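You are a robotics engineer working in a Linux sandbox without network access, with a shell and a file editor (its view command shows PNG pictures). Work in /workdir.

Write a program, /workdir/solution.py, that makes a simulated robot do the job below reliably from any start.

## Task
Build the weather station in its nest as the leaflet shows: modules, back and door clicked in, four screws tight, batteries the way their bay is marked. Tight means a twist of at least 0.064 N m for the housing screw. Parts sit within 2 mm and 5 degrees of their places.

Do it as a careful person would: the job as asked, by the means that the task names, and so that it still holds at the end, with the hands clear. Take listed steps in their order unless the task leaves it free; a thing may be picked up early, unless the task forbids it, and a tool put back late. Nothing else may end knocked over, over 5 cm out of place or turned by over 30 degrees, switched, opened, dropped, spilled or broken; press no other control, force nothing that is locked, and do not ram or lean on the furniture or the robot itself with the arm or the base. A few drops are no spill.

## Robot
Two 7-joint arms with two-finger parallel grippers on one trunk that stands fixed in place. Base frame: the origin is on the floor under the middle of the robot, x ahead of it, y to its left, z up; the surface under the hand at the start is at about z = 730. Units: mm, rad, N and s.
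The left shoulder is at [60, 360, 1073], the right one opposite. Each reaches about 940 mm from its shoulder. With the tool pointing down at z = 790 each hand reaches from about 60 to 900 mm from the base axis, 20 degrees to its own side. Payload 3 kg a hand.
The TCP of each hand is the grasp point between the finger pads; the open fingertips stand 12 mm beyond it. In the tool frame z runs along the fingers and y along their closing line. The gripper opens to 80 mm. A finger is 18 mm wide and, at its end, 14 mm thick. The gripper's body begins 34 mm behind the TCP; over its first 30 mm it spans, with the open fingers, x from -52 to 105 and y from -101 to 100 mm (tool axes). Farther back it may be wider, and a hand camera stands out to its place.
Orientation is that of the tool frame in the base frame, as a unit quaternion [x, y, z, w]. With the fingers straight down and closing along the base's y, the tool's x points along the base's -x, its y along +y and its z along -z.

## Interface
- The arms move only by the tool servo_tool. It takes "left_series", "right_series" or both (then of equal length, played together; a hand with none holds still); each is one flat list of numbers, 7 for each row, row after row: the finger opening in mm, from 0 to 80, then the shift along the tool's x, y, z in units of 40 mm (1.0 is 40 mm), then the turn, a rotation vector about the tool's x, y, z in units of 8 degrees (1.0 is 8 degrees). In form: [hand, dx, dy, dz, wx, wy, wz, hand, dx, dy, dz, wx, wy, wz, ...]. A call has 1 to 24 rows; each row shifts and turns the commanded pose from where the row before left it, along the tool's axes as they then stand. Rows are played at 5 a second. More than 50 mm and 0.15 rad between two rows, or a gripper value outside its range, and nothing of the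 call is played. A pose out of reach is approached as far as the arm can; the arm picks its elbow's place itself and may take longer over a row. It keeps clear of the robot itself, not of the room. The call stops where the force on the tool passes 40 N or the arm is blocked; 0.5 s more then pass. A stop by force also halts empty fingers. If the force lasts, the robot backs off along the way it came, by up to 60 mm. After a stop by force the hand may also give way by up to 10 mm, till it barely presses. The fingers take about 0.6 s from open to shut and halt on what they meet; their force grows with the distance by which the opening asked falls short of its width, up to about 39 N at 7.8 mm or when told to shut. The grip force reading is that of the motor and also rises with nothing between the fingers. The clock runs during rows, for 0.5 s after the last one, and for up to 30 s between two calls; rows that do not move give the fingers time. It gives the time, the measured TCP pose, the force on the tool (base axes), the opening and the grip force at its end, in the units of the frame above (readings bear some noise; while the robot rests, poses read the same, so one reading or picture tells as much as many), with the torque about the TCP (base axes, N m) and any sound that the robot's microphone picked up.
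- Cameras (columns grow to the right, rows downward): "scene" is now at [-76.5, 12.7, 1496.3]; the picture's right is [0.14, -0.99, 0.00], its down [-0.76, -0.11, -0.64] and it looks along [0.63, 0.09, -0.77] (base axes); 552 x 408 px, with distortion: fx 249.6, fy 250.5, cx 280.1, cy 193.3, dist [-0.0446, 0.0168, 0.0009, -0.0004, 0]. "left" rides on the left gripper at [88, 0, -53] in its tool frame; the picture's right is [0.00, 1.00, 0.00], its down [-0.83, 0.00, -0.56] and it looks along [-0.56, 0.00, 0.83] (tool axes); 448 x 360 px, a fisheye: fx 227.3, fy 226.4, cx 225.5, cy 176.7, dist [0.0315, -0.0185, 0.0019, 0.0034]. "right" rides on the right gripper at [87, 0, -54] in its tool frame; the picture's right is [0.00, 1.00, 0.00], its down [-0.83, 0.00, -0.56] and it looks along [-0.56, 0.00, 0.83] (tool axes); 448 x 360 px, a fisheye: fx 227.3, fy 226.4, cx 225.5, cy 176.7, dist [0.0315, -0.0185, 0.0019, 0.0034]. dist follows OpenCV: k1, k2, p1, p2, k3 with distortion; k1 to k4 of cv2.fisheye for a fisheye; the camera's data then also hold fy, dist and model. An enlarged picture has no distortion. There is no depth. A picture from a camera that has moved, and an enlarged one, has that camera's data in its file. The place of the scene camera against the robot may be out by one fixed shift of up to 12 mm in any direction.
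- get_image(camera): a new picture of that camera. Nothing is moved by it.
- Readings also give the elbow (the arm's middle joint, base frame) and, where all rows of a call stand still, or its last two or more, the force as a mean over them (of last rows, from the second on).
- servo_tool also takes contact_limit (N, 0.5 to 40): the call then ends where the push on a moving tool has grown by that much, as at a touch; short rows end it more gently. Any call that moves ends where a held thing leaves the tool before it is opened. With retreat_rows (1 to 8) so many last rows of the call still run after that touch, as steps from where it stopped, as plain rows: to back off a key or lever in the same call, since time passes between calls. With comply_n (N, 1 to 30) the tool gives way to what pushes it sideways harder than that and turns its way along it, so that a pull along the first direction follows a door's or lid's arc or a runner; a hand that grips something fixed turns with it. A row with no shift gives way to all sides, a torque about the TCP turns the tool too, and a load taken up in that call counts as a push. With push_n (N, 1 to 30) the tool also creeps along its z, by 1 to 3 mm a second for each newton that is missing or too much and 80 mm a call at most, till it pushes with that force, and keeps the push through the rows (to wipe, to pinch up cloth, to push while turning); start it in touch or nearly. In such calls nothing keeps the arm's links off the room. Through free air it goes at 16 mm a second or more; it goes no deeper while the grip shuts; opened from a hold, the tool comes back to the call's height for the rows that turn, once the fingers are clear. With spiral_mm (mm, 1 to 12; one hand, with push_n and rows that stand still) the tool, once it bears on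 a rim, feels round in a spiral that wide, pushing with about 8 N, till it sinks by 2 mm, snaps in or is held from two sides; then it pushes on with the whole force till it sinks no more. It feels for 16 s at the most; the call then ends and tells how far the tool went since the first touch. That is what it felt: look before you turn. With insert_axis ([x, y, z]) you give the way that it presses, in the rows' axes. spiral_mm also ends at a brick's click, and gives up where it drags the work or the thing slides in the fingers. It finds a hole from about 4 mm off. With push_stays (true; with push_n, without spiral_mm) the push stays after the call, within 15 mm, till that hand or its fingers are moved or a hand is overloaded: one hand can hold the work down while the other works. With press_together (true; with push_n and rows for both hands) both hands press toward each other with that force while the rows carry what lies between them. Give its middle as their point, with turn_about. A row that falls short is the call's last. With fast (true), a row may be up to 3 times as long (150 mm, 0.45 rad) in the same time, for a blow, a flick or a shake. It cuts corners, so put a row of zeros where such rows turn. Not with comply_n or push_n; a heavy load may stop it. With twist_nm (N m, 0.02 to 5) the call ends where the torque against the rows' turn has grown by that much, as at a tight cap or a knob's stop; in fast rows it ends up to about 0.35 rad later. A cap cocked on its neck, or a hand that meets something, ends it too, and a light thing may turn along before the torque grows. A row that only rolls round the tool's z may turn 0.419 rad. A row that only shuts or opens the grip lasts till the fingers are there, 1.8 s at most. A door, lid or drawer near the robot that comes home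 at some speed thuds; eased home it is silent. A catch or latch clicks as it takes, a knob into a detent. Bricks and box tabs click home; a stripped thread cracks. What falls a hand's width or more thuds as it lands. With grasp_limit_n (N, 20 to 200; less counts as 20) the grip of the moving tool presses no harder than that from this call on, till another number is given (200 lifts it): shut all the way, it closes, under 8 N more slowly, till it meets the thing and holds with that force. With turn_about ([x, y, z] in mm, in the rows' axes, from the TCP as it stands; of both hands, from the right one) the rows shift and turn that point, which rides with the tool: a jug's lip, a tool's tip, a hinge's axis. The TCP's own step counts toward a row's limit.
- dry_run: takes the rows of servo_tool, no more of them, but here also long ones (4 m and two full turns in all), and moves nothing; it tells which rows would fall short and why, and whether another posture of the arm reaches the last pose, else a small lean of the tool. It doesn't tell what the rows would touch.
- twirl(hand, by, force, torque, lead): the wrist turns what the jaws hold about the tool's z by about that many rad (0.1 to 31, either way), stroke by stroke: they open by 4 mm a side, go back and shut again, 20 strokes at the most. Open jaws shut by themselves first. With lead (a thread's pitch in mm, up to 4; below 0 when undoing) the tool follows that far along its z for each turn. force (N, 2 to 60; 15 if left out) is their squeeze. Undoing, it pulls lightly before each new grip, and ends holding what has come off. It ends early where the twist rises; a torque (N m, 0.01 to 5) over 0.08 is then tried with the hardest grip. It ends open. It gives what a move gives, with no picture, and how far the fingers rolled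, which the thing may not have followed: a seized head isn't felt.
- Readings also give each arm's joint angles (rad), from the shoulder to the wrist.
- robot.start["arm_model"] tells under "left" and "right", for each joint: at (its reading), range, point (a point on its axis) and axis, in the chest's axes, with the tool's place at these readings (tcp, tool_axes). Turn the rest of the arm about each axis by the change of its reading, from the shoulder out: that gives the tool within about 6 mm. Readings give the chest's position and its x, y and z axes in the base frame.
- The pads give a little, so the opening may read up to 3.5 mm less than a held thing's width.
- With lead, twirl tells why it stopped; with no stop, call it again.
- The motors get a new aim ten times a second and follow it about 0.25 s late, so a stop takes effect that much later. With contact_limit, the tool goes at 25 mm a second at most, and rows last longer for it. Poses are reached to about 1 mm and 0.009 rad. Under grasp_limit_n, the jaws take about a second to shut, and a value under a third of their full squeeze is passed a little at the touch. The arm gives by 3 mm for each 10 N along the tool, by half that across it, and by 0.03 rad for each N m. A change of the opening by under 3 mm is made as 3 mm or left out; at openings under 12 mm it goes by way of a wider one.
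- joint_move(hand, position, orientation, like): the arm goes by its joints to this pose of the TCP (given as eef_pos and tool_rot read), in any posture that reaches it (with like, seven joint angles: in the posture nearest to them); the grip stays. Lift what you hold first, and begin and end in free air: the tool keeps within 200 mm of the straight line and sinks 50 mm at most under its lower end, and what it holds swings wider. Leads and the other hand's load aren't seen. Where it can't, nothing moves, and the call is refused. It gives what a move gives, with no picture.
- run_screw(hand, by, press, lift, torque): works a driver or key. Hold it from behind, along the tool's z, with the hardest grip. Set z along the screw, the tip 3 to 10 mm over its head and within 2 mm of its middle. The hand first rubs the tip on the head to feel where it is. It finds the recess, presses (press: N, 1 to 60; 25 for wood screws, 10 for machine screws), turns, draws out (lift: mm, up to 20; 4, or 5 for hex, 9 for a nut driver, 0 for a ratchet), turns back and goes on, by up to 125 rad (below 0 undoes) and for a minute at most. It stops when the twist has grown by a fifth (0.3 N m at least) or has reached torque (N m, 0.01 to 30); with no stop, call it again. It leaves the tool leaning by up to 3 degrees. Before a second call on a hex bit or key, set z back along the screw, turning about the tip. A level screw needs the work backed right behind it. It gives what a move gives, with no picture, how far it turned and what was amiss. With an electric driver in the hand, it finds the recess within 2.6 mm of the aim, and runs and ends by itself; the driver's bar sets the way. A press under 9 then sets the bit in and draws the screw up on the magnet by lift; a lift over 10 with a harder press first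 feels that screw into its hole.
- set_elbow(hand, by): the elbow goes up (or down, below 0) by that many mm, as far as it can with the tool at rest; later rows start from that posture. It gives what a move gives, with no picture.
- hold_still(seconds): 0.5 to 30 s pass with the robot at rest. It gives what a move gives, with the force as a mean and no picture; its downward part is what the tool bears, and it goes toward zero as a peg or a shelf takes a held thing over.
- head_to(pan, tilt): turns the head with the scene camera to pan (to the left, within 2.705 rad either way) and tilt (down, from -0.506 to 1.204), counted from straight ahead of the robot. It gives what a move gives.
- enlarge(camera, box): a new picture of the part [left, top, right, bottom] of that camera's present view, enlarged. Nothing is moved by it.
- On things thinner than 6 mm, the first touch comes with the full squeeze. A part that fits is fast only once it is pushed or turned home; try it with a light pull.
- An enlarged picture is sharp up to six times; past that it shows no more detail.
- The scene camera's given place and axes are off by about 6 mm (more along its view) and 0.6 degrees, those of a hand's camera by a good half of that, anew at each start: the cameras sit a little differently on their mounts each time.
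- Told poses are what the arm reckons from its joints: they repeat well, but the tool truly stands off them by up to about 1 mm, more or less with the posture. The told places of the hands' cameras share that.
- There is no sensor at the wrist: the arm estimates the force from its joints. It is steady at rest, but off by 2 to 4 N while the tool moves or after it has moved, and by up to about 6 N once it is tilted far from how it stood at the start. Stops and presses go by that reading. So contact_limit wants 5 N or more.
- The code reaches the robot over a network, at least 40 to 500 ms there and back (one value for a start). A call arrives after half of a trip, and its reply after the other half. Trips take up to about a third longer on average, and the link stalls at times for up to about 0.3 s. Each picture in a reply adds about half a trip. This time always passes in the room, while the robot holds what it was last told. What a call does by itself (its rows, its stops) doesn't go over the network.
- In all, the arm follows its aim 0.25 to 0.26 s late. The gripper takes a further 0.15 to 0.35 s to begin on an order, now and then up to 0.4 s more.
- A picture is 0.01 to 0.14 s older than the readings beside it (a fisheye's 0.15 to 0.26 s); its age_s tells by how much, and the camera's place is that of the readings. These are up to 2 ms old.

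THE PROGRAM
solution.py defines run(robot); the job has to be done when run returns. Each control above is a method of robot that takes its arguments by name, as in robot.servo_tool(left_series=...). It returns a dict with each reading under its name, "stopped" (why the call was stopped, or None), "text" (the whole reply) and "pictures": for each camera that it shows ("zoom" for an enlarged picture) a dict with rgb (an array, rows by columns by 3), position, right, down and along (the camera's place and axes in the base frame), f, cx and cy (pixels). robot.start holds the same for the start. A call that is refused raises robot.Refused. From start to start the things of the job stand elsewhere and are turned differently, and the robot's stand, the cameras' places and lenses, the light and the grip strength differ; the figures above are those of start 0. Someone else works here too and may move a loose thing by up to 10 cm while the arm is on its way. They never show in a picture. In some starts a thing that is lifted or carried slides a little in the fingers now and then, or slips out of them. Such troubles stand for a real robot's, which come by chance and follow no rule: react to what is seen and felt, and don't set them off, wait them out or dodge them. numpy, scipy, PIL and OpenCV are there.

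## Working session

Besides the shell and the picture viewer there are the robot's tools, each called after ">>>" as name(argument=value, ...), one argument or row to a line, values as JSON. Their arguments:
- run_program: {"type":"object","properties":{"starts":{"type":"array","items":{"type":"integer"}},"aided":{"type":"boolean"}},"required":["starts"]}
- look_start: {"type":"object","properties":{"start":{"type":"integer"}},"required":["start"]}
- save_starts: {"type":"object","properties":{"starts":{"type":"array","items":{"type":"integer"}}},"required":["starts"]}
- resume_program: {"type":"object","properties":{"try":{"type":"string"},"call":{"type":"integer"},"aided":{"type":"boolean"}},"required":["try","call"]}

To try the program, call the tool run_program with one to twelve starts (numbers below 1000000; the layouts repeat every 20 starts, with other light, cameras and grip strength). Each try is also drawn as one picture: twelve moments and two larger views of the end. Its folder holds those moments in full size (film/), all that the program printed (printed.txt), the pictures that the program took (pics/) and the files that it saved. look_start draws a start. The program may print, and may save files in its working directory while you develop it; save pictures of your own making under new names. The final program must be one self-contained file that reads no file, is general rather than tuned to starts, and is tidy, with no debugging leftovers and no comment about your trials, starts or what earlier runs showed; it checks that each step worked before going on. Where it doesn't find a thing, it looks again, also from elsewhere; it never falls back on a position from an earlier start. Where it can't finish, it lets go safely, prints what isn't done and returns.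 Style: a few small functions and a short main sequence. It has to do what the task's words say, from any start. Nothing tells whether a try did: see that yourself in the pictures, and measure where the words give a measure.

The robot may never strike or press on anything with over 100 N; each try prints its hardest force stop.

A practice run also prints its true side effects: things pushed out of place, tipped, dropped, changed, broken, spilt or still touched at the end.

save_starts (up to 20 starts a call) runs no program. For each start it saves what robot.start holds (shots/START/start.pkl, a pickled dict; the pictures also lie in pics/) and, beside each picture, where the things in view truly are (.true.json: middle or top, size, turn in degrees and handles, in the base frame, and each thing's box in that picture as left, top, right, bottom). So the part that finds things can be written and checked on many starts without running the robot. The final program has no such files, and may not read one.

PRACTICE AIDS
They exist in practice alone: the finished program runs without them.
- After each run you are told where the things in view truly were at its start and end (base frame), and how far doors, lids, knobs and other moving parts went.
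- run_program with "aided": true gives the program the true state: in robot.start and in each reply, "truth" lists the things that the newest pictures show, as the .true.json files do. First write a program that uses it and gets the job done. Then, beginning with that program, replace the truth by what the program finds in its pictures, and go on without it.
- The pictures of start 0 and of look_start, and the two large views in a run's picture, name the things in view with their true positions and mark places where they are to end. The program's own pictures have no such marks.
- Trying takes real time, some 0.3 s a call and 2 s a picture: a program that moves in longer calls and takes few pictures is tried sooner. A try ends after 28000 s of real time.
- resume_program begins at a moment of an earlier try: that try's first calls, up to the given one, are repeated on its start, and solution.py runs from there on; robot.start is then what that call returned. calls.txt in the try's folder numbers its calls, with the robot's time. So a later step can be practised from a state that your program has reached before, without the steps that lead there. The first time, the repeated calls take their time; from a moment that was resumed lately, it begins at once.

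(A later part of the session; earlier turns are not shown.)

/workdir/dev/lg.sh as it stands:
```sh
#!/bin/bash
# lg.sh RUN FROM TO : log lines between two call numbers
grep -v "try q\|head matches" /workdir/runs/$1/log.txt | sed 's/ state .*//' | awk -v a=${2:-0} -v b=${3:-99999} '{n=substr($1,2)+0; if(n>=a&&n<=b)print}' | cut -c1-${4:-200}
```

>>> run_program(
  starts=[312,313,314,315,316,317,318,319,322,324,325,331],
  aided=true,
)

```text
start 312: the program ran to its end; ended at 3131 s after 1590 calls; force stops 0; side effects: none; picture: runs/058_start312/film.png
truly, at the start (base frame, mm): display glass middle [416.0, 300.0, 747.0], turned -90.0 degrees; backlight panel middle [500.0, 300.0, 747.0], turned -90.0 degrees; speaker middle [498.0, -314.0, 745.0], turned 173.0 degrees; main board middle [618.0, -245.0, 752.0], turned -90.0 degrees; key block middle [551.0, -313.0, 749.0], turned 80.0 degrees; radio module middle [469.0, -155.0, 745.0], turned -98.0 degrees; pressure module middle [657.0, -76.0, 744.0], turned -27.0 degrees; station back housing middle [618.0, 305.0, 750.0], turned -90.0 degrees; housing screw middle [420.0, -45.0, 741.0], turned -8.0 degrees; housing screw middle [418.0, 117.0, 750.0], turned -90.0 degrees; housing screw middle [429.0, 15.0, 741.0], turned 26.0 degrees; housing screw middle [439.0, -94.0, 741.0], turned 67.0 degrees; battery door middle [433.0, -210.0, 749.0], turned -90.0 degrees; black and copper battery middle [355.0, -372.0, 745.0], turned -173.0 degrees; black and copper battery middle [623.0, -97.0, 745.0], turned 103.0 degrees; cover rest middle [433.0, -210.0, 742.0], turned -90.0 degrees
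truly, at the end (base frame, mm): display glass middle [519.0, 39.0, 750.0], turned -90.0 degrees; backlight panel middle [519.0, 38.0, 753.0], turned -90.0 degrees; speaker middle [519.0, -74.0, 756.0], turned 116.0 degrees; main board middle [519.0, 20.0, 763.0], turned -90.0 degrees; key block middle [520.0, 21.0, 770.0], turned 90.0 degrees; radio module middle [519.0, -8.0, 766.0], turned -91.0 degrees; pressure module middle [519.0, -36.0, 765.0], turned -90.0 degrees; station back housing middle [519.0, 23.0, 768.0], turned -90.0 degrees; housing screw middle [502.0, 130.0, 776.0], turned -96.0 degrees; housing screw middle [538.0, 129.0, 776.0], turned -102.0 degrees; housing screw middle [547.0, -73.0, 776.0], turned 79.0 degrees; housing screw middle [491.0, -72.0, 776.0], turned 125.0 degrees; battery door middle [520.0, 90.0, 781.0], turned -90.0 degrees; black and copper battery middle [529.0, 90.0, 771.0], turned -91.0 degrees; black and copper battery middle [511.0, 90.0, 770.0], turned -91.0 degrees; blue plug middle [574.0, -450.0, 736.0], turned 0.0 degrees
#889 k9 Trying again: the fingers have no room at the screw.
#1085 k10 Trying again: the screw has slid in the fingers.
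#1587 k15 The weather station is built.
#1590 k15 real 3309 s, cpu 180 s, sim 3131 s

start 313: the program ran to its end; ended at 2377 s after 1459 calls; force stops 0; side effects: none; picture: runs/058_start313/film.png
truly, at the start (base frame, mm): display glass middle [466.0, 400.0, 747.0], turned -90.0 degrees; backlight panel middle [550.0, 400.0, 747.0], turned -90.0 degrees; speaker middle [564.0, -251.0, 745.0], turned 79.0 degrees; main board middle [668.0, -145.0, 752.0], turned -90.0 degrees; key block middle [547.0, -175.0, 749.0], turned 135.0 degrees; radio module middle [519.0, -297.0, 742.0], turned 132.0 degrees; pressure module middle [396.0, -207.0, 744.0], turned 173.0 degrees; station back housing middle [668.0, 405.0, 750.0], turned -90.0 degrees; housing screw middle [468.0, 251.0, 750.0], turned -90.0 degrees; housing screw middle [484.0, 103.0, 741.0], turned -123.0 degrees; housing screw middle [477.0, 59.0, 741.0], turned -79.0 degrees; housing screw middle [468.0, 149.0, 750.0], turned -90.0 degrees; battery door middle [483.0, -110.0, 749.0], turned -90.0 degrees; black and copper battery middle [415.0, -147.0, 745.0], turned 102.0 degrees; black and copper battery middle [594.0, -126.0, 745.0], turned 161.0 degrees; screw rack middle [468.0, 200.0, 743.0], turned 0.0 degrees
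truly, at the end (base frame, mm): display glass middle [569.0, 139.0, 750.0], turned -90.0 degrees; backlight panel middle [569.0, 139.0, 753.0], turned -90.0 degrees; speaker middle [569.0, 28.0, 756.0], turned 28.0 degrees; main board middle [569.0, 122.0, 763.0], turned -90.0 degrees; key block middle [569.0, 123.0, 770.0], turned 90.0 degrees; radio module middle [569.0, 94.0, 766.0], turned -90.0 degrees; pressure module middle [569.0, 66.0, 765.0], turned -179.0 degrees; station back housing middle [569.0, 125.0, 768.0], turned -90.0 degrees; housing screw middle [587.0, 231.0, 776.0], turned -114.0 degrees; housing screw middle [541.0, 29.0, 776.0], turned -120.0 degrees; housing screw middle [551.0, 231.0, 776.0], turned -103.0 degrees; battery door middle [569.0, 192.0, 781.0], turned -90.0 degrees; black and copper battery middle [578.0, 192.0, 770.0], turned -90.0 degrees; black and copper battery middle [560.0, 192.0, 770.0], turned -90.0 degrees; glass rest middle [508.0, 400.0, 742.0], turned -90.0 degrees; shield roof middle [645.0, 598.0, 738.0], turned -90.0 degrees
#1456 k15 The weather station is built.
#1459 k15 real 2686 s, cpu 155 s, sim 2377 s

start 314: the program ran to its end; ended at 2423 s after 1403 calls; force stops 0; side effects: none; picture: runs/058_start314/film.png
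truly, at the start (base frame, mm): display glass middle [466.0, 300.0, 747.0], turned -90.0 degrees; backlight panel middle [550.0, 300.0, 747.0], turned -90.0 degrees; speaker middle [573.0, -335.0, 745.0], turned -90.0 degrees; main board middle [668.0, -245.0, 752.0], turned -90.0 degrees; key block middle [573.0, -275.0, 749.0], turned -90.0 degrees; radio module middle [471.0, -149.0, 745.0], turned -119.0 degrees; pressure module middle [403.0, -221.0, 744.0], turned -116.0 degrees; station back housing middle [668.0, 305.0, 750.0], turned -90.0 degrees; housing screw middle [468.0, 151.0, 750.0], turned -90.0 degrees; housing screw middle [491.0, 94.0, 741.0], turned 144.0 degrees; housing screw middle [460.0, -3.0, 741.0], turned -171.0 degrees; housing screw middle [468.0, 49.0, 750.0], turned -90.0 degrees; battery door middle [483.0, -210.0, 749.0], turned -90.0 degrees; black and copper battery middle [370.0, -275.0, 745.0], turned 85.0 degrees; black and copper battery middle [403.0, -361.0, 745.0], turned -13.0 degrees; leaflet middle [863.0, 63.0, 863.0], turned -86.0 degrees
truly, at the end (base frame, mm): display glass middle [569.0, 40.0, 750.0], turned -90.0 degrees; backlight panel middle [568.0, 40.0, 753.0], turned -90.0 degrees; speaker middle [569.0, -72.0, 756.0], turned -148.0 degrees; main board middle [568.0, 22.0, 763.0], turned -90.0 degrees; key block middle [568.0, 23.0, 770.0], turned -90.0 degrees; radio module middle [569.0, -6.0, 766.0], turned -90.0 degrees; station back housing middle [568.0, 25.0, 768.0], turned -90.0 degrees; housing screw middle [550.0, 131.0, 776.0], turned -96.0 degrees; housing screw middle [586.0, 131.0, 776.0], turned 21.0 degrees; housing screw middle [541.0, -71.0, 776.0], turned 11.0 degrees; housing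 screw middle [597.0, -71.0, 776.0], turned -88.0 degrees; battery door middle [483.0, -210.0, 749.0], turned -90.0 degrees; black and copper battery middle [370.0, -275.0, 745.0], turned 85.0 degrees; black and copper battery middle [559.0, 92.0, 770.0], turned -91.0 degrees; battery cradle middle [473.0, -315.0, 742.0], turned -90.0 degrees; glass rest middle [508.0, 300.0, 742.0], turned -90.0 degrees
#1402 k13 Stopped, because no battery is to be found. Not done: the batteries and the door.
#1403 k13 real 2757 s, cpu 172 s, sim 2423 s

start 315: the program ran to its end; ended at 2728 s after 1442 calls; force stops 0; side effects: none; picture: runs/058_start315/film.png
truly, at the start (base frame, mm): display glass middle [566.0, 300.0, 747.0], turned -90.0 degrees; backlight panel middle [650.0, 300.0, 747.0], turned -90.0 degrees; speaker middle [673.0, -335.0, 745.0], turned -90.0 degrees; main board middle [768.0, -245.0, 752.0], turned -90.0 degrees; key block middle [636.0, -296.0, 749.0], turned 171.0 degrees; radio module middle [607.0, -375.0, 745.0], turned 125.0 degrees; pressure module middle [499.0, -188.0, 744.0], turned -148.0 degrees; station back housing middle [794.0, 277.0, 750.0], turned -91.0 degrees; battery door middle [583.0, -210.0, 749.0], turned -90.0 degrees; black and copper battery middle [694.0, -181.0, 745.0], turned 5.0 degrees; black and copper battery middle [657.0, -415.0, 737.0], turned -23.0 degrees; battery cradle middle [573.0, -315.0, 742.0], turned -90.0 degrees; cover rest middle [583.0, -210.0, 742.0], turned -90.0 degrees; glass rest middle [608.0, 300.0, 742.0], turned -90.0 degrees; screw rack middle [568.0, 100.0, 743.0], turned 0.0 degrees; cross screwdriver middle [518.0, -60.0, 753.0], turned -90.0 degrees
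truly, at the end (base frame, mm): display glass middle [670.0, 40.0, 750.0], turned -90.0 degrees; backlight panel middle [670.0, 40.0, 753.0], turned -90.0 degrees; speaker middle [670.0, -72.0, 756.0], turned -147.0 degrees; main board middle [670.0, 22.0, 763.0], turned -90.0 degrees; key block middle [670.0, 23.0, 770.0], turned -90.0 degrees; radio module middle [670.0, -6.0, 766.0], turned -89.0 degrees; pressure module middle [670.0, -34.0, 765.0], turned -90.0 degrees; station back housing middle [670.0, 26.0, 768.0], turned -90.0 degrees; housing screw middle [651.0, 131.0, 776.0], turned 113.0 degrees; battery door middle [669.0, 93.0, 781.0], turned -89.0 degrees; black and copper battery middle [660.0, 92.0, 770.0], turned -90.0 degrees; black and copper battery middle [678.0, 93.0, 770.0], turned -88.0 degrees; battery cradle middle [573.0, -315.0, 742.0], turned -90.0 degrees; glass rest middle [608.0, 300.0, 742.0], turned -90.0 degrees; blue plug middle [724.0, -450.0, 736.0], turned 0.0 degrees; spacer middle [734.0, 600.0, 743.0], turned -90.0 degrees
#1438 k15 The weather station is built.
#1442 k15 real 2969 s, cpu 142 s, sim 2727 s

start 316: the program ran to its end; ended at 2756 s after 1552 calls; force stops 1, the hardest at 40 N; side effects: none; picture: runs/058_start316/film.png
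truly, at the start (base frame, mm): display glass middle [466.0, 250.0, 747.0], turned -90.0 degrees; backlight panel middle [550.0, 250.0, 747.0], turned -90.0 degrees; speaker middle [597.0, -380.0, 745.0], turned -175.0 degrees; main board middle [668.0, -295.0, 752.0], turned -90.0 degrees; key block middle [573.0, -325.0, 749.0], turned -90.0 degrees; radio module middle [722.0, -115.0, 745.0], turned 0.0 degrees; pressure module middle [673.0, -52.0, 744.0], turned -39.0 degrees; station back housing middle [668.0, 255.0, 750.0], turned -90.0 degrees; housing screw middle [492.0, 92.0, 741.0], turned 128.0 degrees; housing screw middle [483.0, -65.0, 741.0], turned -43.0 degrees; housing screw middle [475.0, -97.0, 741.0], turned 106.0 degrees; housing screw middle [454.0, -70.0, 741.0], turned 161.0 degrees; battery door middle [483.0, -260.0, 749.0], turned -90.0 degrees; black and copper battery middle [621.0, -433.0, 745.0], turned 49.0 degrees; black and copper battery middle [584.0, -236.0, 745.0], turned -55.0 degrees; circuit board rest middle [668.0, -295.0, 742.0], turned -90.0 degrees
truly, at the end (base frame, mm): display glass middle [567.0, -11.0, 750.0], turned -90.0 degrees; backlight panel middle [567.0, -11.0, 753.0], turned -90.0 degrees; speaker middle [567.0, -123.0, 756.0], turned 153.0 degrees; main board middle [567.0, -30.0, 763.0], turned -90.0 degrees; key block middle [566.0, -29.0, 770.0], turned -90.0 degrees; radio module middle [567.0, -58.0, 766.0], turned -90.0 degrees; pressure module middle [567.0, -86.0, 765.0], turned 90.0 degrees; station back housing middle [567.0, -27.0, 768.0], turned -90.0 degrees; housing screw middle [585.0, 79.0, 776.0], turned 92.0 degrees; housing screw middle [539.0, -123.0, 776.0], turned 85.0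 degrees; housing screw middle [549.0, 79.0, 776.0], turned 91.0 degrees; housing screw middle [595.0, -123.0, 776.0], turned 120.0 degrees; battery door middle [567.0, 40.0, 781.0], turned -90.0 degrees; black and copper battery middle [558.0, 40.0, 771.0], turned -90.0 degrees; black and copper battery middle [576.0, 40.0, 770.0], turned -90.0 degrees; battery cradle middle [473.0, -365.0, 742.0], turned -90.0 degrees
#41 k0 Trying again: the left hand was stopped: stopped in row 2 (left hand): the force on the tool passed its limit at 40 N (the readings are from after the stop); the commanded pose is now the measured one.
#1549 k15 The weather station is built.
#1552 k15 real 2962 s, cpu 156 s, sim 2756 s

start 317: the program ran to its end; ended at 2415 s after 1478 calls; force stops 0; side effects: none; picture: runs/058_start317/film.png
truly, at the start (base frame, mm): display glass middle [516.0, 400.0, 747.0], turned -90.0 degrees; backlight panel middle [600.0, 400.0, 747.0], turned -90.0 degrees; speaker middle [623.0, -235.0, 745.0], turned -90.0 degrees; main board middle [718.0, -145.0, 752.0], turned -90.0 degrees; key block middle [603.0, -191.0, 749.0], turned -126.0 degrees; radio module middle [724.0, 158.0, 745.0], turned 54.0 degrees; pressure module middle [547.0, -29.0, 744.0], turned -121.0 degrees; station back housing middle [718.0, 405.0, 750.0], turned -90.0 degrees; housing screw middle [516.0, 54.0, 741.0], turned -67.0 degrees; housing screw middle [544.0, 207.0, 741.0], turned -92.0 degrees; housing screw middle [518.0, 183.0, 750.0], turned -90.0 degrees; housing screw middle [538.0, 59.0, 741.0], turned 81.0 degrees; battery door middle [533.0, -110.0, 749.0], turned -90.0 degrees; black and copper battery middle [466.0, -246.0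, 745.0], turned 132.0 degrees; black and copper battery middle [465.0, -142.0, 745.0], turned 109.0 degrees; cover rest middle [533.0, -110.0, 742.0], turned -90.0 degrees
truly, at the end (base frame, mm): display glass middle [618.0, 139.0, 750.0], turned -90.0 degrees; backlight panel middle [618.0, 139.0, 753.0], turned -90.0 degrees; speaker middle [619.0, 27.0, 756.0], turned -144.0 degrees; main board middle [618.0, 121.0, 763.0], turned -90.0 degrees; key block middle [619.0, 122.0, 770.0], turned -89.0 degrees; radio module middle [618.0, 93.0, 766.0], turned -90.0 degrees; pressure module middle [618.0, 65.0, 765.0], turned -90.0 degrees; station back housing middle [619.0, 124.0, 768.0], turned -90.0 degrees; housing screw middle [647.0, 28.0, 776.0], turned 138.0 degrees; housing screw middle [600.0, 230.0, 776.0], turned -92.0 degrees; housing screw middle [636.0, 230.0, 776.0], turned -115.0 degrees; housing screw middle [591.0, 28.0, 776.0], turned 109.0 degrees; battery door middle [618.0, 191.0, 781.0], turned -90.0 degrees; black and copper battery middle [609.0, 191.0, 770.0], turned -90.0 degrees; black and copper battery middle [627.0, 191.0, 770.0], turned -90.0 degrees; glass rest middle [558.0, 400.0, 742.0], turned -90.0 degrees
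#1475 k15 The weather station is built.
#1478 k15 real 2631 s, cpu 152 s, sim 2415 s

start 318: the program ran to its end; ended at 2423 s after 1443 calls; force stops 0; side effects: none; picture: runs/058_start318/film.png
truly, at the start (base frame, mm): display glass middle [566.0, 400.0, 747.0], turned -90.0 degrees; backlight panel middle [650.0, 400.0, 747.0], turned -90.0 degrees; speaker middle [664.0, -239.0, 745.0], turned 85.0 degrees; main board middle [768.0, -145.0, 752.0], turned -90.0 degrees; key block middle [673.0, -175.0, 749.0], turned -90.0 degrees; radio module middle [785.0, 50.0, 745.0], turned -94.0 degrees; pressure module middle [702.0, -107.0, 744.0], turned 115.0 degrees; station back housing middle [768.0, 405.0, 750.0], turned -90.0 degrees; housing screw middle [568.0, 251.0, 750.0], turned -90.0 degrees; housing screw middle [568.0, 217.0, 750.0], turned -90.0 degrees; housing screw middle [571.0, 33.0, 741.0], turned -129.0 degrees; housing screw middle [568.0, 149.0, 750.0], turned -90.0 degrees; battery door middle [583.0, -110.0, 749.0], turned -90.0 degrees; black and copper battery middle [633.0, -315.0, 737.0], turned 164.0 degrees; black and copper battery middle [558.0, -313.0, 737.0], turned -135.0 degrees; battery cradle middle [573.0, -215.0, 742.0], turned -90.0 degrees
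truly, at the end (base frame, mm): display glass middle [668.0, 139.0, 750.0], turned -89.0 degrees; backlight panel middle [668.0, 138.0, 753.0], turned -89.0 degrees; speaker middle [670.0, 26.0, 756.0], turned 38.0 degrees; main board middle [669.0, 120.0, 763.0], turned -89.0 degrees; key block middle [669.0, 121.0, 770.0], turned -89.0 degrees; radio module middle [669.0, 92.0, 766.0], turned -90.0 degrees; pressure module middle [669.0, 64.0, 765.0], turned -179.0 degrees; station back housing middle [668.0, 123.0, 768.0], turned -89.0 degrees; housing screw middle [686.0, 229.0, 776.0], turned -90.0 degrees; housing screw middle [650.0, 229.0, 776.0], turned -142.0 degrees; battery door middle [668.0, 190.0, 781.0], turned -89.0 degrees; black and copper battery middle [659.0, 190.0, 770.0], turned -89.0 degrees; black and copper battery middle [677.0, 190.0, 771.0], turned -90.0 degrees; glass rest middle [608.0, 400.0, 742.0], turned -90.0 degrees; battery cradle middle [573.0, -215.0, 742.0], turned -90.0 degrees; screw rack middle [568.0, 200.0, 743.0], turned 0.0 degrees
#1440 k15 The weather station is built.
#1443 k15 real 2699 s, cpu 146 s, sim 2422 s

start 319: the program ran to its end; ended at 2395 s after 1475 calls; force stops 0; side effects: none; picture: runs/058_start319/film.png
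truly, at the start (base frame, mm): display glass middle [516.0, 250.0, 747.0], turned -90.0 degrees; backlight panel middle [600.0, 250.0, 747.0], turned -90.0 degrees; speaker middle [623.0, -385.0, 745.0], turned -90.0 degrees; main board middle [718.0, -295.0, 752.0], turned -90.0 degrees; key block middle [594.0, -324.0, 749.0], turned -148.0 degrees; radio module middle [763.0, 64.0, 745.0], turned -79.0 degrees; pressure module middle [423.0, -405.0, 744.0], turned 159.0 degrees; station back housing middle [718.0, 255.0, 750.0], turned -90.0 degrees; battery door middle [533.0, -260.0, 749.0], turned -90.0 degrees; black and copper battery middle [743.0, -182.0, 745.0], turned 78.0 degrees; black and copper battery middle [458.0, -279.0, 745.0], turned 31.0 degrees; battery cradle middle [523.0, -365.0, 742.0], turned -90.0 degrees; cover rest middle [533.0, -260.0, 742.0], turned -90.0 degrees; screw rack middle [518.0, 50.0, 743.0], turned 0.0 degrees; cross screwdriver middle [468.0, -110.0, 753.0], turned -90.0 degrees; circuit board rest middle [718.0, -295.0, 742.0], turned -90.0 degrees
truly, at the end (base frame, mm): display glass middle [619.0, -12.0, 750.0], turned -89.0 degrees; backlight panel middle [619.0, -12.0, 753.0], turned -89.0 degrees; speaker middle [621.0, -124.0, 756.0], turned 179.0 degrees; main board middle [619.0, -31.0, 763.0], turned -89.0 degrees; key block middle [619.0, -31.0, 770.0], turned -89.0 degrees; radio module middle [619.0, -59.0, 766.0], turned -88.0 degrees; pressure module middle [620.0, -87.0, 765.0], turned -89.0 degrees; station back housing middle [619.0, -28.0, 768.0], turned -89.0 degrees; housing screw middle [600.0, 78.0, 776.0], turned -114.0 degrees; battery door middle [618.0, 39.0, 781.0], turned -89.0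 degrees; black and copper battery middle [609.0, 39.0, 771.0], turned -88.0 degrees; black and copper battery middle [627.0, 40.0, 770.0], turned -90.0 degrees; battery cradle middle [523.0, -365.0, 742.0], turned -90.0 degrees; blue plug middle [674.0, -500.0, 736.0], turned 0.0 degrees; cover rest middle [533.0, -260.0, 742.0], turned -90.0 degrees; spacer middle [684.0, 550.0, 743.0], turned -90.0 degrees
#1472 k15 The weather station is built.
#1475 k15 real 2780 s, cpu 189 s, sim 2395 s

start 322: the program ran to its end; ended at 2592 s after 1723 calls; force stops 0; side effects: none; picture: runs/058_start322/film.png
truly, at the start (base frame, mm): display glass middle [416.0, 300.0, 747.0], turned -90.0 degrees; backlight panel middle [500.0, 300.0, 747.0], turned -90.0 degrees; speaker middle [506.0, -340.0, 745.0], turned 28.0 degrees; main board middle [618.0, -245.0, 752.0], turned -90.0 degrees; key block middle [531.0, -260.0, 749.0], turned -80.0 degrees; radio module middle [406.0, -400.0, 741.0], turned 6.0 degrees; pressure module middle [374.0, -392.0, 737.0], turned -179.0 degrees; station back housing middle [670.0, 335.0, 747.0], turned 8.0 degrees; housing screw middle [436.0, -50.0, 741.0], turned 97.0 degrees; housing screw middle [418.0, 117.0, 750.0], turned -90.0 degrees; housing screw middle [442.0, 31.0, 741.0], turned 162.0 degrees; housing screw middle [411.0, -52.0, 741.0], turned -157.0 degrees; battery door middle [433.0, -210.0, 749.0], turned -90.0 degrees; black and copper battery middle [665.0, -108.0, 745.0], turned 3.0 degrees; black and copper battery middle [355.0, -204.0, 745.0], turned -46.0 degrees; circuit board rest middle [618.0, -245.0, 742.0], turned -90.0 degrees
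truly, at the end (base frame, mm): display glass middle [517.0, 39.0, 750.0], turned -90.0 degrees; backlight panel middle [517.0, 39.0, 753.0], turned -90.0 degrees; speaker middle [517.0, -72.0, 756.0], turned -32.0 degrees; main board middle [517.0, 21.0, 763.0], turned -90.0 degrees; key block middle [517.0, 22.0, 770.0], turned -90.0 degrees; radio module middle [517.0, -7.0, 766.0], turned -90.0 degrees; pressure module middle [517.0, -35.0, 765.0], turned 180.0 degrees; station back housing middle [517.0, 25.0, 768.0], turned -90.0 degrees; housing screw middle [545.0, -71.0, 776.0], turned 131.0 degrees; housing screw middle [489.0, -71.0, 776.0], turned 113.0 degrees; housing screw middle [500.0, 131.0, 776.0], turned -52.0 degrees; battery door middle [518.0, 92.0, 781.0], turned -90.0 degrees; black and copper battery middle [508.0, 92.0, 770.0], turned -90.0 degrees; black and copper battery middle [527.0, 92.0, 770.0], turned -91.0 degrees; battery cradle middle [423.0, -315.0, 742.0], turned -90.0 degrees; blue plug middle [574.0, -450.0, 736.0], turned 0.0 degrees
#1131 k10 Trying again: the screw has slid in the fingers.
#1301 k11 Trying again: the right hand was stopped: stopped in row 2 (right hand): the held thing left the tool; the commanded pose is now the measured one.
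#1719 k15 The weather station is built.
#1723 k15 real 2923 s, cpu 190 s, sim 2592 s

start 324: the program ran to its end; ended at 3217 s after 1818 calls; force stops 0; side effects: none; picture: runs/058_start324/film.png
truly, at the start (base frame, mm): display glass middle [566.0, 250.0, 747.0], turned -90.0 degrees; backlight panel middle [650.0, 250.0, 747.0], turned -90.0 degrees; speaker middle [673.0, -385.0, 745.0], turned -90.0 degrees; main board middle [768.0, -295.0, 752.0], turned -90.0 degrees; key block middle [644.0, -337.0, 749.0], turned -179.0 degrees; radio module middle [799.0, -1.0, 745.0], turned -24.0 degrees; pressure module middle [781.0, -404.0, 744.0], turned 37.0 degrees; station back housing middle [768.0, 255.0, 750.0], turned -90.0 degrees; battery door middle [583.0, -260.0, 749.0], turned -90.0 degrees; black and copper battery middle [706.0, -259.0, 745.0], turned 107.0 degrees; black and copper battery middle [584.0, -423.0, 745.0], turned 148.0 degrees; screw rack middle [568.0, 50.0, 743.0], turned 0.0 degrees; cross screwdriver middle [518.0, -110.0, 753.0], turned -90.0 degrees; battery cradle middle [573.0, -365.0, 742.0], turned -90.0 degrees; cover rest middle [583.0, -260.0, 742.0], turned -90.0 degrees; light blue kit board middle [648.0, -25.0, 734.0], turned -90.0 degrees
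truly, at the end (base frame, mm): display glass middle [667.0, -11.0, 750.0], turned -90.0 degrees; backlight panel middle [667.0, -11.0, 753.0], turned -90.0 degrees; speaker middle [668.0, -123.0, 756.0], turned -149.0 degrees; main board middle [667.0, -29.0, 763.0], turned -90.0 degrees; key block middle [667.0, -28.0, 770.0], turned -90.0 degrees; radio module middle [667.0, -57.0, 766.0], turned -90.0 degrees; pressure module middle [667.0, -85.0, 765.0], turned 90.0 degrees; station back housing middle [667.0, -27.0, 768.0], turned -90.0 degrees; housing screw middle [649.0, 79.0, 776.0], turned -145.0 degrees; battery door middle [667.0, 40.0, 781.0], turned -90.0 degrees; black and copper battery middle [676.0, 41.0, 770.0], turned -90.0 degrees; black and copper battery middle [658.0, 40.0, 770.0], turned -90.0 degrees; battery cradle middle [573.0, -365.0, 742.0], turned -90.0 degrees; cover rest middle [583.0, -260.0, 742.0], turned -90.0 degrees; blue plug middle [724.0, -500.0, 736.0], turned 0.0 degrees; glass rest middle [608.0, 250.0, 742.0], turned -90.0 degrees
#1002 k10 Trying again: the screw is no longer where it was.
#1015 k10 Trying again: the screw is no longer where it was.
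#1028 k10 Trying again: the screw is no longer where it was.
#1041 k10 Trying again: the screw is no longer where it was.
#1813 k15 The weather station is built.
#1818 k15 real 3604 s, cpu 244 s, sim 3216 s

start 325: the program ran to its end; ended at 2436 s after 1679 calls; force stops 0; side effects: none; picture: runs/058_start325/film.png
truly, at the start (base frame, mm): display glass middle [566.0, 200.0, 747.0], turned -90.0 degrees; backlight panel middle [650.0, 200.0, 747.0], turned -90.0 degrees; speaker middle [701.0, -419.0, 745.0], turned 100.0 degrees; main board middle [768.0, -345.0, 752.0], turned -90.0 degrees; key block middle [673.0, -375.0, 749.0], turned -90.0 degrees; radio module middle [806.0, -80.0, 745.0], turned -81.0 degrees; pressure module middle [630.0, -497.0, 736.0], turned -70.0 degrees; station back housing middle [830.0, 264.0, 748.0], turned 176.0 degrees; battery door middle [583.0, -310.0, 749.0], turned -90.0 degrees; black and copper battery middle [633.0, -320.0, 745.0], turned -115.0 degrees; black and copper battery middle [524.0, -315.0, 745.0], turned 122.0 degrees; screw rack middle [568.0, 0.0, 743.0], turned 0.0 degrees; battery cradle middle [573.0, -415.0, 742.0], turned -90.0 degrees; cover rest middle [583.0, -310.0, 742.0], turned -90.0 degrees; cross screwdriver middle [518.0, -160.0, 753.0], turned -90.0 degrees; glass rest middle [608.0, 200.0, 742.0], turned -90.0 degrees
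truly, at the end (base frame, mm): display glass middle [668.0, -60.0, 750.0], turned -90.0 degrees; backlight panel middle [668.0, -60.0, 753.0], turned -89.0 degrees; speaker middle [669.0, -172.0, 756.0], turned 61.0 degrees; main board middle [667.0, -78.0, 763.0], turned -90.0 degrees; key block middle [667.0, -77.0, 770.0], turned -90.0 degrees; radio module middle [668.0, -106.0, 766.0], turned -89.0 degrees; pressure module middle [668.0, -134.0, 765.0], turned -89.0 degrees; station back housing middle [668.0, -75.0, 768.0], turned -89.0 degrees; housing screw middle [649.0, 31.0, 776.0], turned -102.0 degrees; battery door middle [667.0, -8.0, 781.0], turned -89.0 degrees; black and copper battery middle [676.0, -8.0, 770.0], turned -89.0 degrees; black and copper battery middle [658.0, -8.0, 770.0], turned -89.0 degrees; battery cradle middle [573.0, -415.0, 742.0], turned -90.0 degrees; cover rest middle [583.0, -310.0, 742.0], turned -90.0 degrees; blue plug middle [724.0, -550.0, 736.0], turned 0.0 degrees; spacer middle [734.0, 500.0, 743.0], turned -90.0 degrees
#1676 k15 The weather station is built.
#1679 k15 real 2844 s, cpu 175 s, sim 2436 s

start 331: the program ran to its end; ended at 2321 s after 1430 calls; force stops 0; side effects: wx driver on the floor; picture: runs/058_start331/film.png
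truly, at the start (base frame, mm): display glass middle [516.0, 350.0, 747.0], turned -90.0 degrees; backlight panel middle [600.0, 350.0, 747.0], turned -90.0 degrees; speaker middle [561.0, -217.0, 745.0], turned 8.0 degrees; main board middle [718.0, -195.0, 752.0], turned -90.0 degrees; key block middle [642.0, -266.0, 749.0], turned -128.0 degrees; radio module middle [443.0, -173.0, 745.0], turned 69.0 degrees; pressure module middle [531.0, -105.0, 744.0], turned -27.0 degrees; station back housing middle [718.0, 355.0, 750.0], turned -90.0 degrees; housing screw middle [535.0, 17.0, 741.0], turned -150.0 degrees; housing screw middle [518.0, 167.0, 750.0], turned -90.0 degrees; housing screw middle [543.0, 83.0, 741.0], turned -150.0 degrees; housing screw middle [517.0, 52.0, 741.0], turned 174.0 degrees; battery door middle [533.0, -160.0, 749.0], turned -90.0 degrees; black and copper battery middle [554.0, -348.0, 742.0], turned 61.0 degrees; black and copper battery middle [700.0, -307.0, 745.0], turned 67.0 degrees; circuit board rest middle [718.0, -195.0, 742.0], turned -90.0 degrees
truly, at the end (base frame, mm): display glass middle [618.0, 88.0, 750.0], turned -90.0 degrees; backlight panel middle [618.0, 87.0, 753.0], turned -90.0 degrees; speaker middle [618.0, -24.0, 756.0], turned -46.0 degrees; main board middle [618.0, 70.0, 763.0], turned -90.0 degrees; key block middle [618.0, 70.0, 770.0], turned -90.0 degrees; radio module middle [618.0, 42.0, 766.0], turned -90.0 degrees; pressure module middle [618.0, 14.0, 765.0], turned 1.0 degrees; station back housing middle [618.0, 73.0, 768.0], turned -90.0 degrees; battery door middle [533.0, -160.0, 749.0], turned -90.0 degrees; black and copper battery middle [561.0, -352.0, 742.0], turned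 60.0 degrees; black and copper battery middle [700.0, -307.0, 745.0], turned 67.0 degrees; glass rest middle [558.0, 350.0, 742.0], turned -90.0 degrees; battery cradle middle [523.0, -265.0, 742.0], turned -90.0 degrees; shield roof middle [695.0, 548.0, 738.0], turned -90.0 degrees; blue plug middle [674.0, -400.0, 736.0], turned 0.0 degrees; spacer middle [684.0, 650.0, 743.0], turned -90.0 degrees
#209 k1 Trying again: the left hand was stopped: stopped in row 4 (left hand): the held thing left the tool; the commanded pose is now the measured one.
#506 k5 Trying again: the radio module was not gripped.
#1334 k12 Trying again: the right hand was stopped: stopped in row 15 (right hand): the held thing left the tool; the commanded pose is now the measured one.
#1428 k12 Stopped, because no screwdriver is to be found. Not done: the screws; the batteries and the door.
#1430 k12 real 2576 s, cpu 224 s, sim 2321 s
```

```bash
cd /workdir && dev/lg.sh 058_start314 1170 1403 200 | grep -v "hand matches $" | head -90
```

```text
#1171 1855s   fit check_load DRIVER q0.79 moved [0.7 0.1 2.2] [-0.  1. -0.]
#1171 1855s     slip [-0.2  0.   2.2] [-0.   1.2 -0. ] w 31.5 TRUE d=[-1.8  2.  -0.4] yaw-82.0 tilt88
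#1175 1860s   fit locate BACK q0.81 moved [0.  0.7 0.4] [0.  0.1 0.1] [568.2  24.3 756.3] lean[0.1 0.3] yaw-0.4 TRUE d=[ 0.3 -0.6  0.3] yaw-90.0 tilt0
#1177 1863s   lower left left 0.3 err [1.4 1.6 0.3] [-0.4  0.2  0.1] [542.7 -72.9 968.2] lean[-0.4  0.2] yaw-61 F [0.3, -0.4, 0.3]
#1178 1892s     run_screw left  [539.5, -70.9, 959.5] F [0.2, -0.4, 2.0] T [-0.1, 0.17, 0.12] turned: 2.496 | stopped: the twist has grown
#1178 1892s   DROVE [-28. -96.] aside (0, 0) tip in tool axes [-1.   0.5  1.9] the twist has grown true [540.0, -71.0, 777.0]
#1182 1895s   fit check_load DRIVER q0.77 moved [0.7 0.1 2.2] [-0.   1.1 -0. ]
#1182 1895s     slip [-0.2  0.   2.3] [-0.   1.3 -0. ] w 31.5 TRUE d=[-1.3  1.4 -0.2] yaw-75.0 tilt88
#1186 1901s   fit locate BACK q0.85 moved [-0.   0.   0.5] [0.1 0.  0.2] [568.2  24.4 756.8] lean[0.2 0.3] yaw-0.2 TRUE d=[ 0.2 -0.6  0.8] yaw-90.0 tilt0
#1188 1903s   lower left left 0.0 err [ 0.2 -0.2  0. ] [ 0.   0.  -0.1] [597.9 -75.1 968.1] lean[-0. -0.] yaw-61 F [-0.2, -0.1, 0.2]
#1189 1965s     run_screw left  [596.8, -70.3, 965.3] F [1.5, -1.5, -2.3] T [0.18, 0.31, -0.09] turned: 8.447
#1189 1965s   DROVE [ 28. -96.] aside (0, 0) tip in tool axes [ 3.5 -0.2 -3.7] None true [596.0, -71.0, 777.0]
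#1193 1972s   fit check_load DRIVER q0.76 moved [1.  0.1 2.4] [-0.1  1.4 -0. ]
#1193 1972s     slip [-0.4  0.   2.5] [-0.1  1.7 -0. ] w 31.5 TRUE d=[-0.9  1.6 -0. ] yaw-54.0 tilt88
#1197 1978s   fit locate BACK q0.87 moved [-0.   0.8  1. ] [ 0.2 -0.   0.1] [568.2  25.2 757.8] lean[0.4 0.2] yaw-0.1 TRUE d=[ 0.2 -0.8  1.8] yaw-90.0 tilt0
#1199 1981s   lower left left 0.6 err [1.  1.1 0.6] [-0.   0.2 -0. ] [599.  -73.8 969.5] lean[-0.   0.2] yaw-61 F [0.2, -0.9, -0.4]
#1200 1992s     run_screw left  [594.5, -71.4, 959.5] F [1.5, -0.4, 1.5] T [0.02, 0.22, 0.08] turned: 0.087 | stopped: the twist has grown
#1200 1992s   DROVE [ 28. -96.] aside (0, 0) tip in tool axes [-1.3  0.1  2.9] the twist has grown true [596.0, -70.0, 776.0]
#1204 1996s   fit check_load DRIVER q0.63 moved [ 1.  -0.1  2.5] [ 0.2  1.5 -0. ]
#1204 1996s     slip [-0.4  0.1  2.6] [ 0.2  1.8 -0. ] w 31.5 TRUE d=[-2.   1.5 -0. ] yaw-55.0 tilt88
#1208 2002s   fit locate BACK q0.63 moved [ 0.3 -0.5 -2.7] [-0.1  0.  -0.1] [568.4  24.7 755.1] lean[0.3 0.3] yaw-0.2 TRUE d=[ 0.5 -1.3 -0.9] yaw-90.0 tilt0
#1210 2004s   lower left left 0.1 err [-1.5 -0.3  0.1] [ 0.  -0.5  0. ] [553.2 127.6 967.9] lean[ 0.  -0.5] yaw-43 F [1.2, 0.2, -0.5]
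#1211 2057s     run_screw left  [549.9, 130.7, 959.3] F [0.5, -0.4, 1.9] T [0.1, 0.25, 0.0] turned: 9.285 | stopped: the twist has grown
#1211 2057s   DROVE [-18. 106.] aside (0, 0) tip in tool axes [ 0.1 -1.   2. ] the twist has grown true [551.0, 132.0, 777.0]
#1215 2062s   fit check_load DRIVER q0.62 moved [1.4 0.  6.1] [ 0.   1.5 -0. ]
#1215 2062s     slip [-0.1  0.1  6.2] [ 0.   1.8 -0. ] w 31.3 TRUE d=[-0.9  1.4 -1.1] yaw-45.0 tilt88
#1219 2068s   fit locate BACK q0.70 moved [-0.3  0.3  0.2] [-0.   0.   0.2] [568.1  25.  755.3] lean[0.3 0.3] yaw-0.0 TRUE d=[ 0.2 -1.  -0.7] yaw-90.0 tilt0
#1221 2071s   lower left left 0.7 err [0.  0.9 0.7] [-0.3 -0.   0. ] [590.  128.3 972.1] lean[-0.3 -0. ] yaw-43 F [0.6, -0.2, -0.1]
#1222 2118s     run_screw left  [586.6, 131.4, 966.4] F [0.5, -0.4, 0.4] T [0.05, 0.13, 0.01] turned: 9.006 | stopped: the twist has grown
#1222 2118s   DROVE [ 18. 106.] aside (0, 0) tip in tool axes [-3.7 -1.8 -1.5] the twist has grown true [586.0, 132.0, 777.0]
#1224 2120s   fit check_load DRIVER q0.58 moved [2.1 0.3 8.6] [-0.2  0.9  0.1]
#1224 2120s     slip [1.4 0.  8.7] [-0.2  1.1  0.1] w 31.3 TRUE d=[-0.9  0.9  0.2] yaw-71.0 tilt86
#1235 2139s   lower right left 0.4 err [-0.2 -0.4 -0.1] [-0.2 -0.  -0.1] [468.5 -12.5 930. ] lean[89.9 -0.3] yaw90 F [-2.3, -3.0, -4.9]
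#1236 2140s   gripped right screwdriver pass w 27.5 slip [-0.2  0.   0.4] [-0.  -0.2  0. ]
#1248 2165s   lower right left 6.4 err [0.2 0.3 6.6] [-0.2 -0.2 -0. ] [418.2 -35.7 755.5] lean[ 0.  10.8] yaw90 F [-2.6, -1.6, 2.3]
#1252 2172s   hand matches 0.22[413. -65.] 0.10[530. -12.] 0.08[540. -92.] 0.08[413. -99.]
#1260 2186s   identify right DRIVER s0.00 q0.68 [ 416.4 -161.   742.8] lean[-86.4  -2.3] yaw171.9 TRUE d=[ 1.7 -0.7 -3.8] yaw-90.0 tilt22
#1260 2186s   identify right DRIVER s0.22 q0.68 [ 416.5 -161.   742.8] lean[-86.4  -2.3] yaw172.0 TRUE d=[ 1.7 -0.7 -3.8] yaw-90.0 tilt22
#1263 2198s MOUNT 12 battery
#1276 2211s   hand matches 0.31[ 404. -363.] 0.10[ 369. -277.] 0.07[ 434. -368.] 0.04[ 344. -489.]
#1280 2216s   identify right BATTERY s0.31 q0.62 [ 404.7 -362.4  744. ] lean[19.9 87.4] yaw80.1 TRUE d=[ 2.1 -1.5 -1. ] yaw-13.0 tilt0
#1284 2223s   fit locate BACK q0.87 moved [ 0.5 -0.2  0.4] [-0.1 -0.1  0.2] [568.7  24.7 755.7] lean[0.2 0.2] yaw0.2 TRUE d=[ 0.7 -1.3 -0.3] yaw-90.0 tilt0
#1284 2223s  TAKE battery fit right pitch 0 placer right twist 123 stretch 280 open 24
#1289 2233s   fit take BATTERY q0.82 moved [-1.   0.2  0.5] [1.1 1.9 0.2] [ 403.7 -362.2  744.5] lean[20.  89.5] yaw81.0 TRUE d=[ 1.  -1.3 -0.5] yaw-13.0 tilt0
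#1301 2248s   lower right left -0.5 err [ 0.1 -0.1 -0.5] [0.  0.1 0.4] [ 403.8 -362.2  754.2] lean[0.  0.1] yaw168 F [-2.4, -0.3, 1.4]
#1302 2249s   gripped right battery fit w 12.6 slip [-0.1  0.  -0.5] [ 0.  -1.6  0. ]
#1304 2251s   fit check_load BATTERY q0.89 moved [ 0.5  0.5 -0.2] [0.  1.1 0.7]
#1304 2251s     slip [ 0.4  0.5 -0.7] [ 0.  -0.5  0.7] w 12.6 TRUE d=[ 1.6 -3.   0.1] yaw-12.0 tilt0
#1306 2256s   fit check_load BATTERY q0.78 moved [ 0.5  0.5 -0.1] [0.  1.4 0.7]
#1306 2256s     slip [ 0.4  0.5 -0.6] [ 0.  -0.2  0.7] w 12.6 TRUE d=[-0.4 -1.7 -0.5] yaw-104.0 tilt7
#1313 2264s   lower right left 0.9 err [-0.6 -0.5  0.9] [-0.1  0.4 -0.2] [559.2  92.1 794.9] lean[6.9 0.6] yaw91 F [-1.9, -0.9, 0.2]
#1323 2279s     servo_tool right  [561.7, 94.0, 789.7] F [-1.2, 1.4, 5.1] T [0.01, -0.35, 0.16] heard: snap
#1323 2279s   lower right left 0.1 err [1.2 0.4 0.1] [ 0.2  0.2 -0.2] [562.6  91.5 789.6] lean[0.5 0.3] yaw-0 F [-1.2, 1.4, 5.1]
#1324 2280s MOUNT 13 battery
#1337 2294s   hand matches 0.05[ 476. -198.] 0.04[ 477. -222.] 0.03[ 337. -401.] 0.03[ 342. -178.]
#1340 2301s   hand matches 0.17[767. 488.] 0.13[767. 512.] 0.13[664. 442.] 0.13[718. 468.]
#1344 2306s   identify left BATTERY s0.17 q0.26 [769.4 490.3 740.6] lean[90.4  0.7] yaw-0.3 TRUE d=[210.4 398.  -29.4] yaw-91.0 tilt30
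#1348 2312s   identify left BATTERY s0.13 q0.34 [751.  509.1 765.7] lean[-89.6  -0.2] yaw178.6 TRUE d=[192.  417.5  -4.3] yaw-91.0 tilt30
#1352 2319s   identify left BATTERY s0.13 q0.32 [676.3 440.5 735.6] lean[-0.1 90.5] yaw88.2 TRUE d=[117.7 348.5 -34.4] yaw-91.0 tilt30
#1354 2323s   hand matches 0.26[765. 505.] 0.18[764. 486.] 0.18[765. 578.] 0.15[675. 579.]
#1358 2328s   identify left BATTERY s0.26 q0.31 [765.2 506.9 744.3] lean[-93.5   4.6] yaw176.9 TRUE d=[206.2 415.2 -25.7] yaw-91.0 tilt30
#1362 2333s   identify left BATTERY s0.18 q0.26 [769.8 490.4 738.9] lean[91.5  1.4] yaw1.8 TRUE d=[210.8 398.  -31.2] yaw-91.0 tilt30
#1366 2340s   identify left BATTERY s0.18 q0.13 [772.6 581.3 741.4] lean[82.3 23.8] yaw12.9 TRUE d=[213.7 489.  -28.6] yaw-91.0 tilt30
#1366 2340s   identify left BATTERY s0.12 q0.18 [747.6 583.2 755.7] lean[ 39.1 -39.7] yaw-36.5 TRUE d=[188.4 491.  -14.1] yaw-91.0 tilt30
#1368 2348s   hand matches 0.05[356.  36.] 0.05[355. 136.] 0.05[355.  94.] 0.04[549. 132.]
#1370 2352s   hand matches 0.07[800. -16.] 0.06[768.  35.] 0.06[772.  64.] 0.04[800.  77.]
#1373 2360s   hand matches 0.05[ 352. -138.] 0.05[ 352. -174.] 0.04[ 352. -218.] 0.03[ 356. -261.]
#1375 2364s   hand matches 0.04[ 782. -105.] 0.00[596. -79.]
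#1378 2371s   hand matches 0.06[358. 366.] 0.05[352. 257.] 0.05[352. 286.] 0.04[352. 206.]
#1380 2375s   hand matches 0.04[799. 195.] 0.03[799. 206.] 0.00[587. 132.]
#1383 2382s   hand matches 0.05[ 353. -409.] 0.05[ 353. -453.] 0.04[ 353. -533.] 0.04[ 352. -349.]
#1385 2386s   hand matches 0.10[ 794. -482.] 0.07[ 772. -515.] 0.05[ 684. -392.]
#1388 2392s   hand matches 0.08[355. 556.] 0.07[353. 500.] 0.06[404. 440.] 0.06[353. 509.]
#1390 2396s   hand matches 0.26[762. 505.] 0.16[723. 579.] 0.15[714. 579.] 0.15[705. 528.]
#1394 2401s   identify left BATTERY s0.26 q0.39 [764.2 506.7 745.3] lean[-90.6   0.7] yaw174.3 TRUE d=[205.2 415.1 -24.7] yaw-91.0 tilt30
#1398 2408s   identify left BATTERY s0.15 q0.13 [710.6 579.3 742.1] lean[ 78.8 -45.7] yaw-30.3 TRUE d=[151.4 487.  -27.9] yaw-91.0 tilt30
#1398 2408s   identify left BATTERY s0.16 q0.16 [728.2 581.1 741.9] lean[81.7 22.9] yaw15.9 TRUE d=[169.3 488.8 -28.1] yaw-91.0 tilt30
#1402 2416s   identify left BATTERY s0.15 q0.13 [710.9 579.7 741.6] lean[ 78.7 -47. ] yaw-30.8 TRUE d=[151.7 487.4 -28.5] yaw-91.0 tilt30
#1402 2416s   identify left BATTERY s0.16 q0.15 [728.8 581.4 741.3] lean[82.6 23. ] yaw14.9 TRUE d=[169.9 489.1 -28.7] yaw-91.0 tilt30
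#1402 2416s PRINT Stopped, because no battery is to be found. Not done: the batteries and the door.
#1403 2423s PRINT real 2757 s, cpu 172 s, sim 2423 s
```

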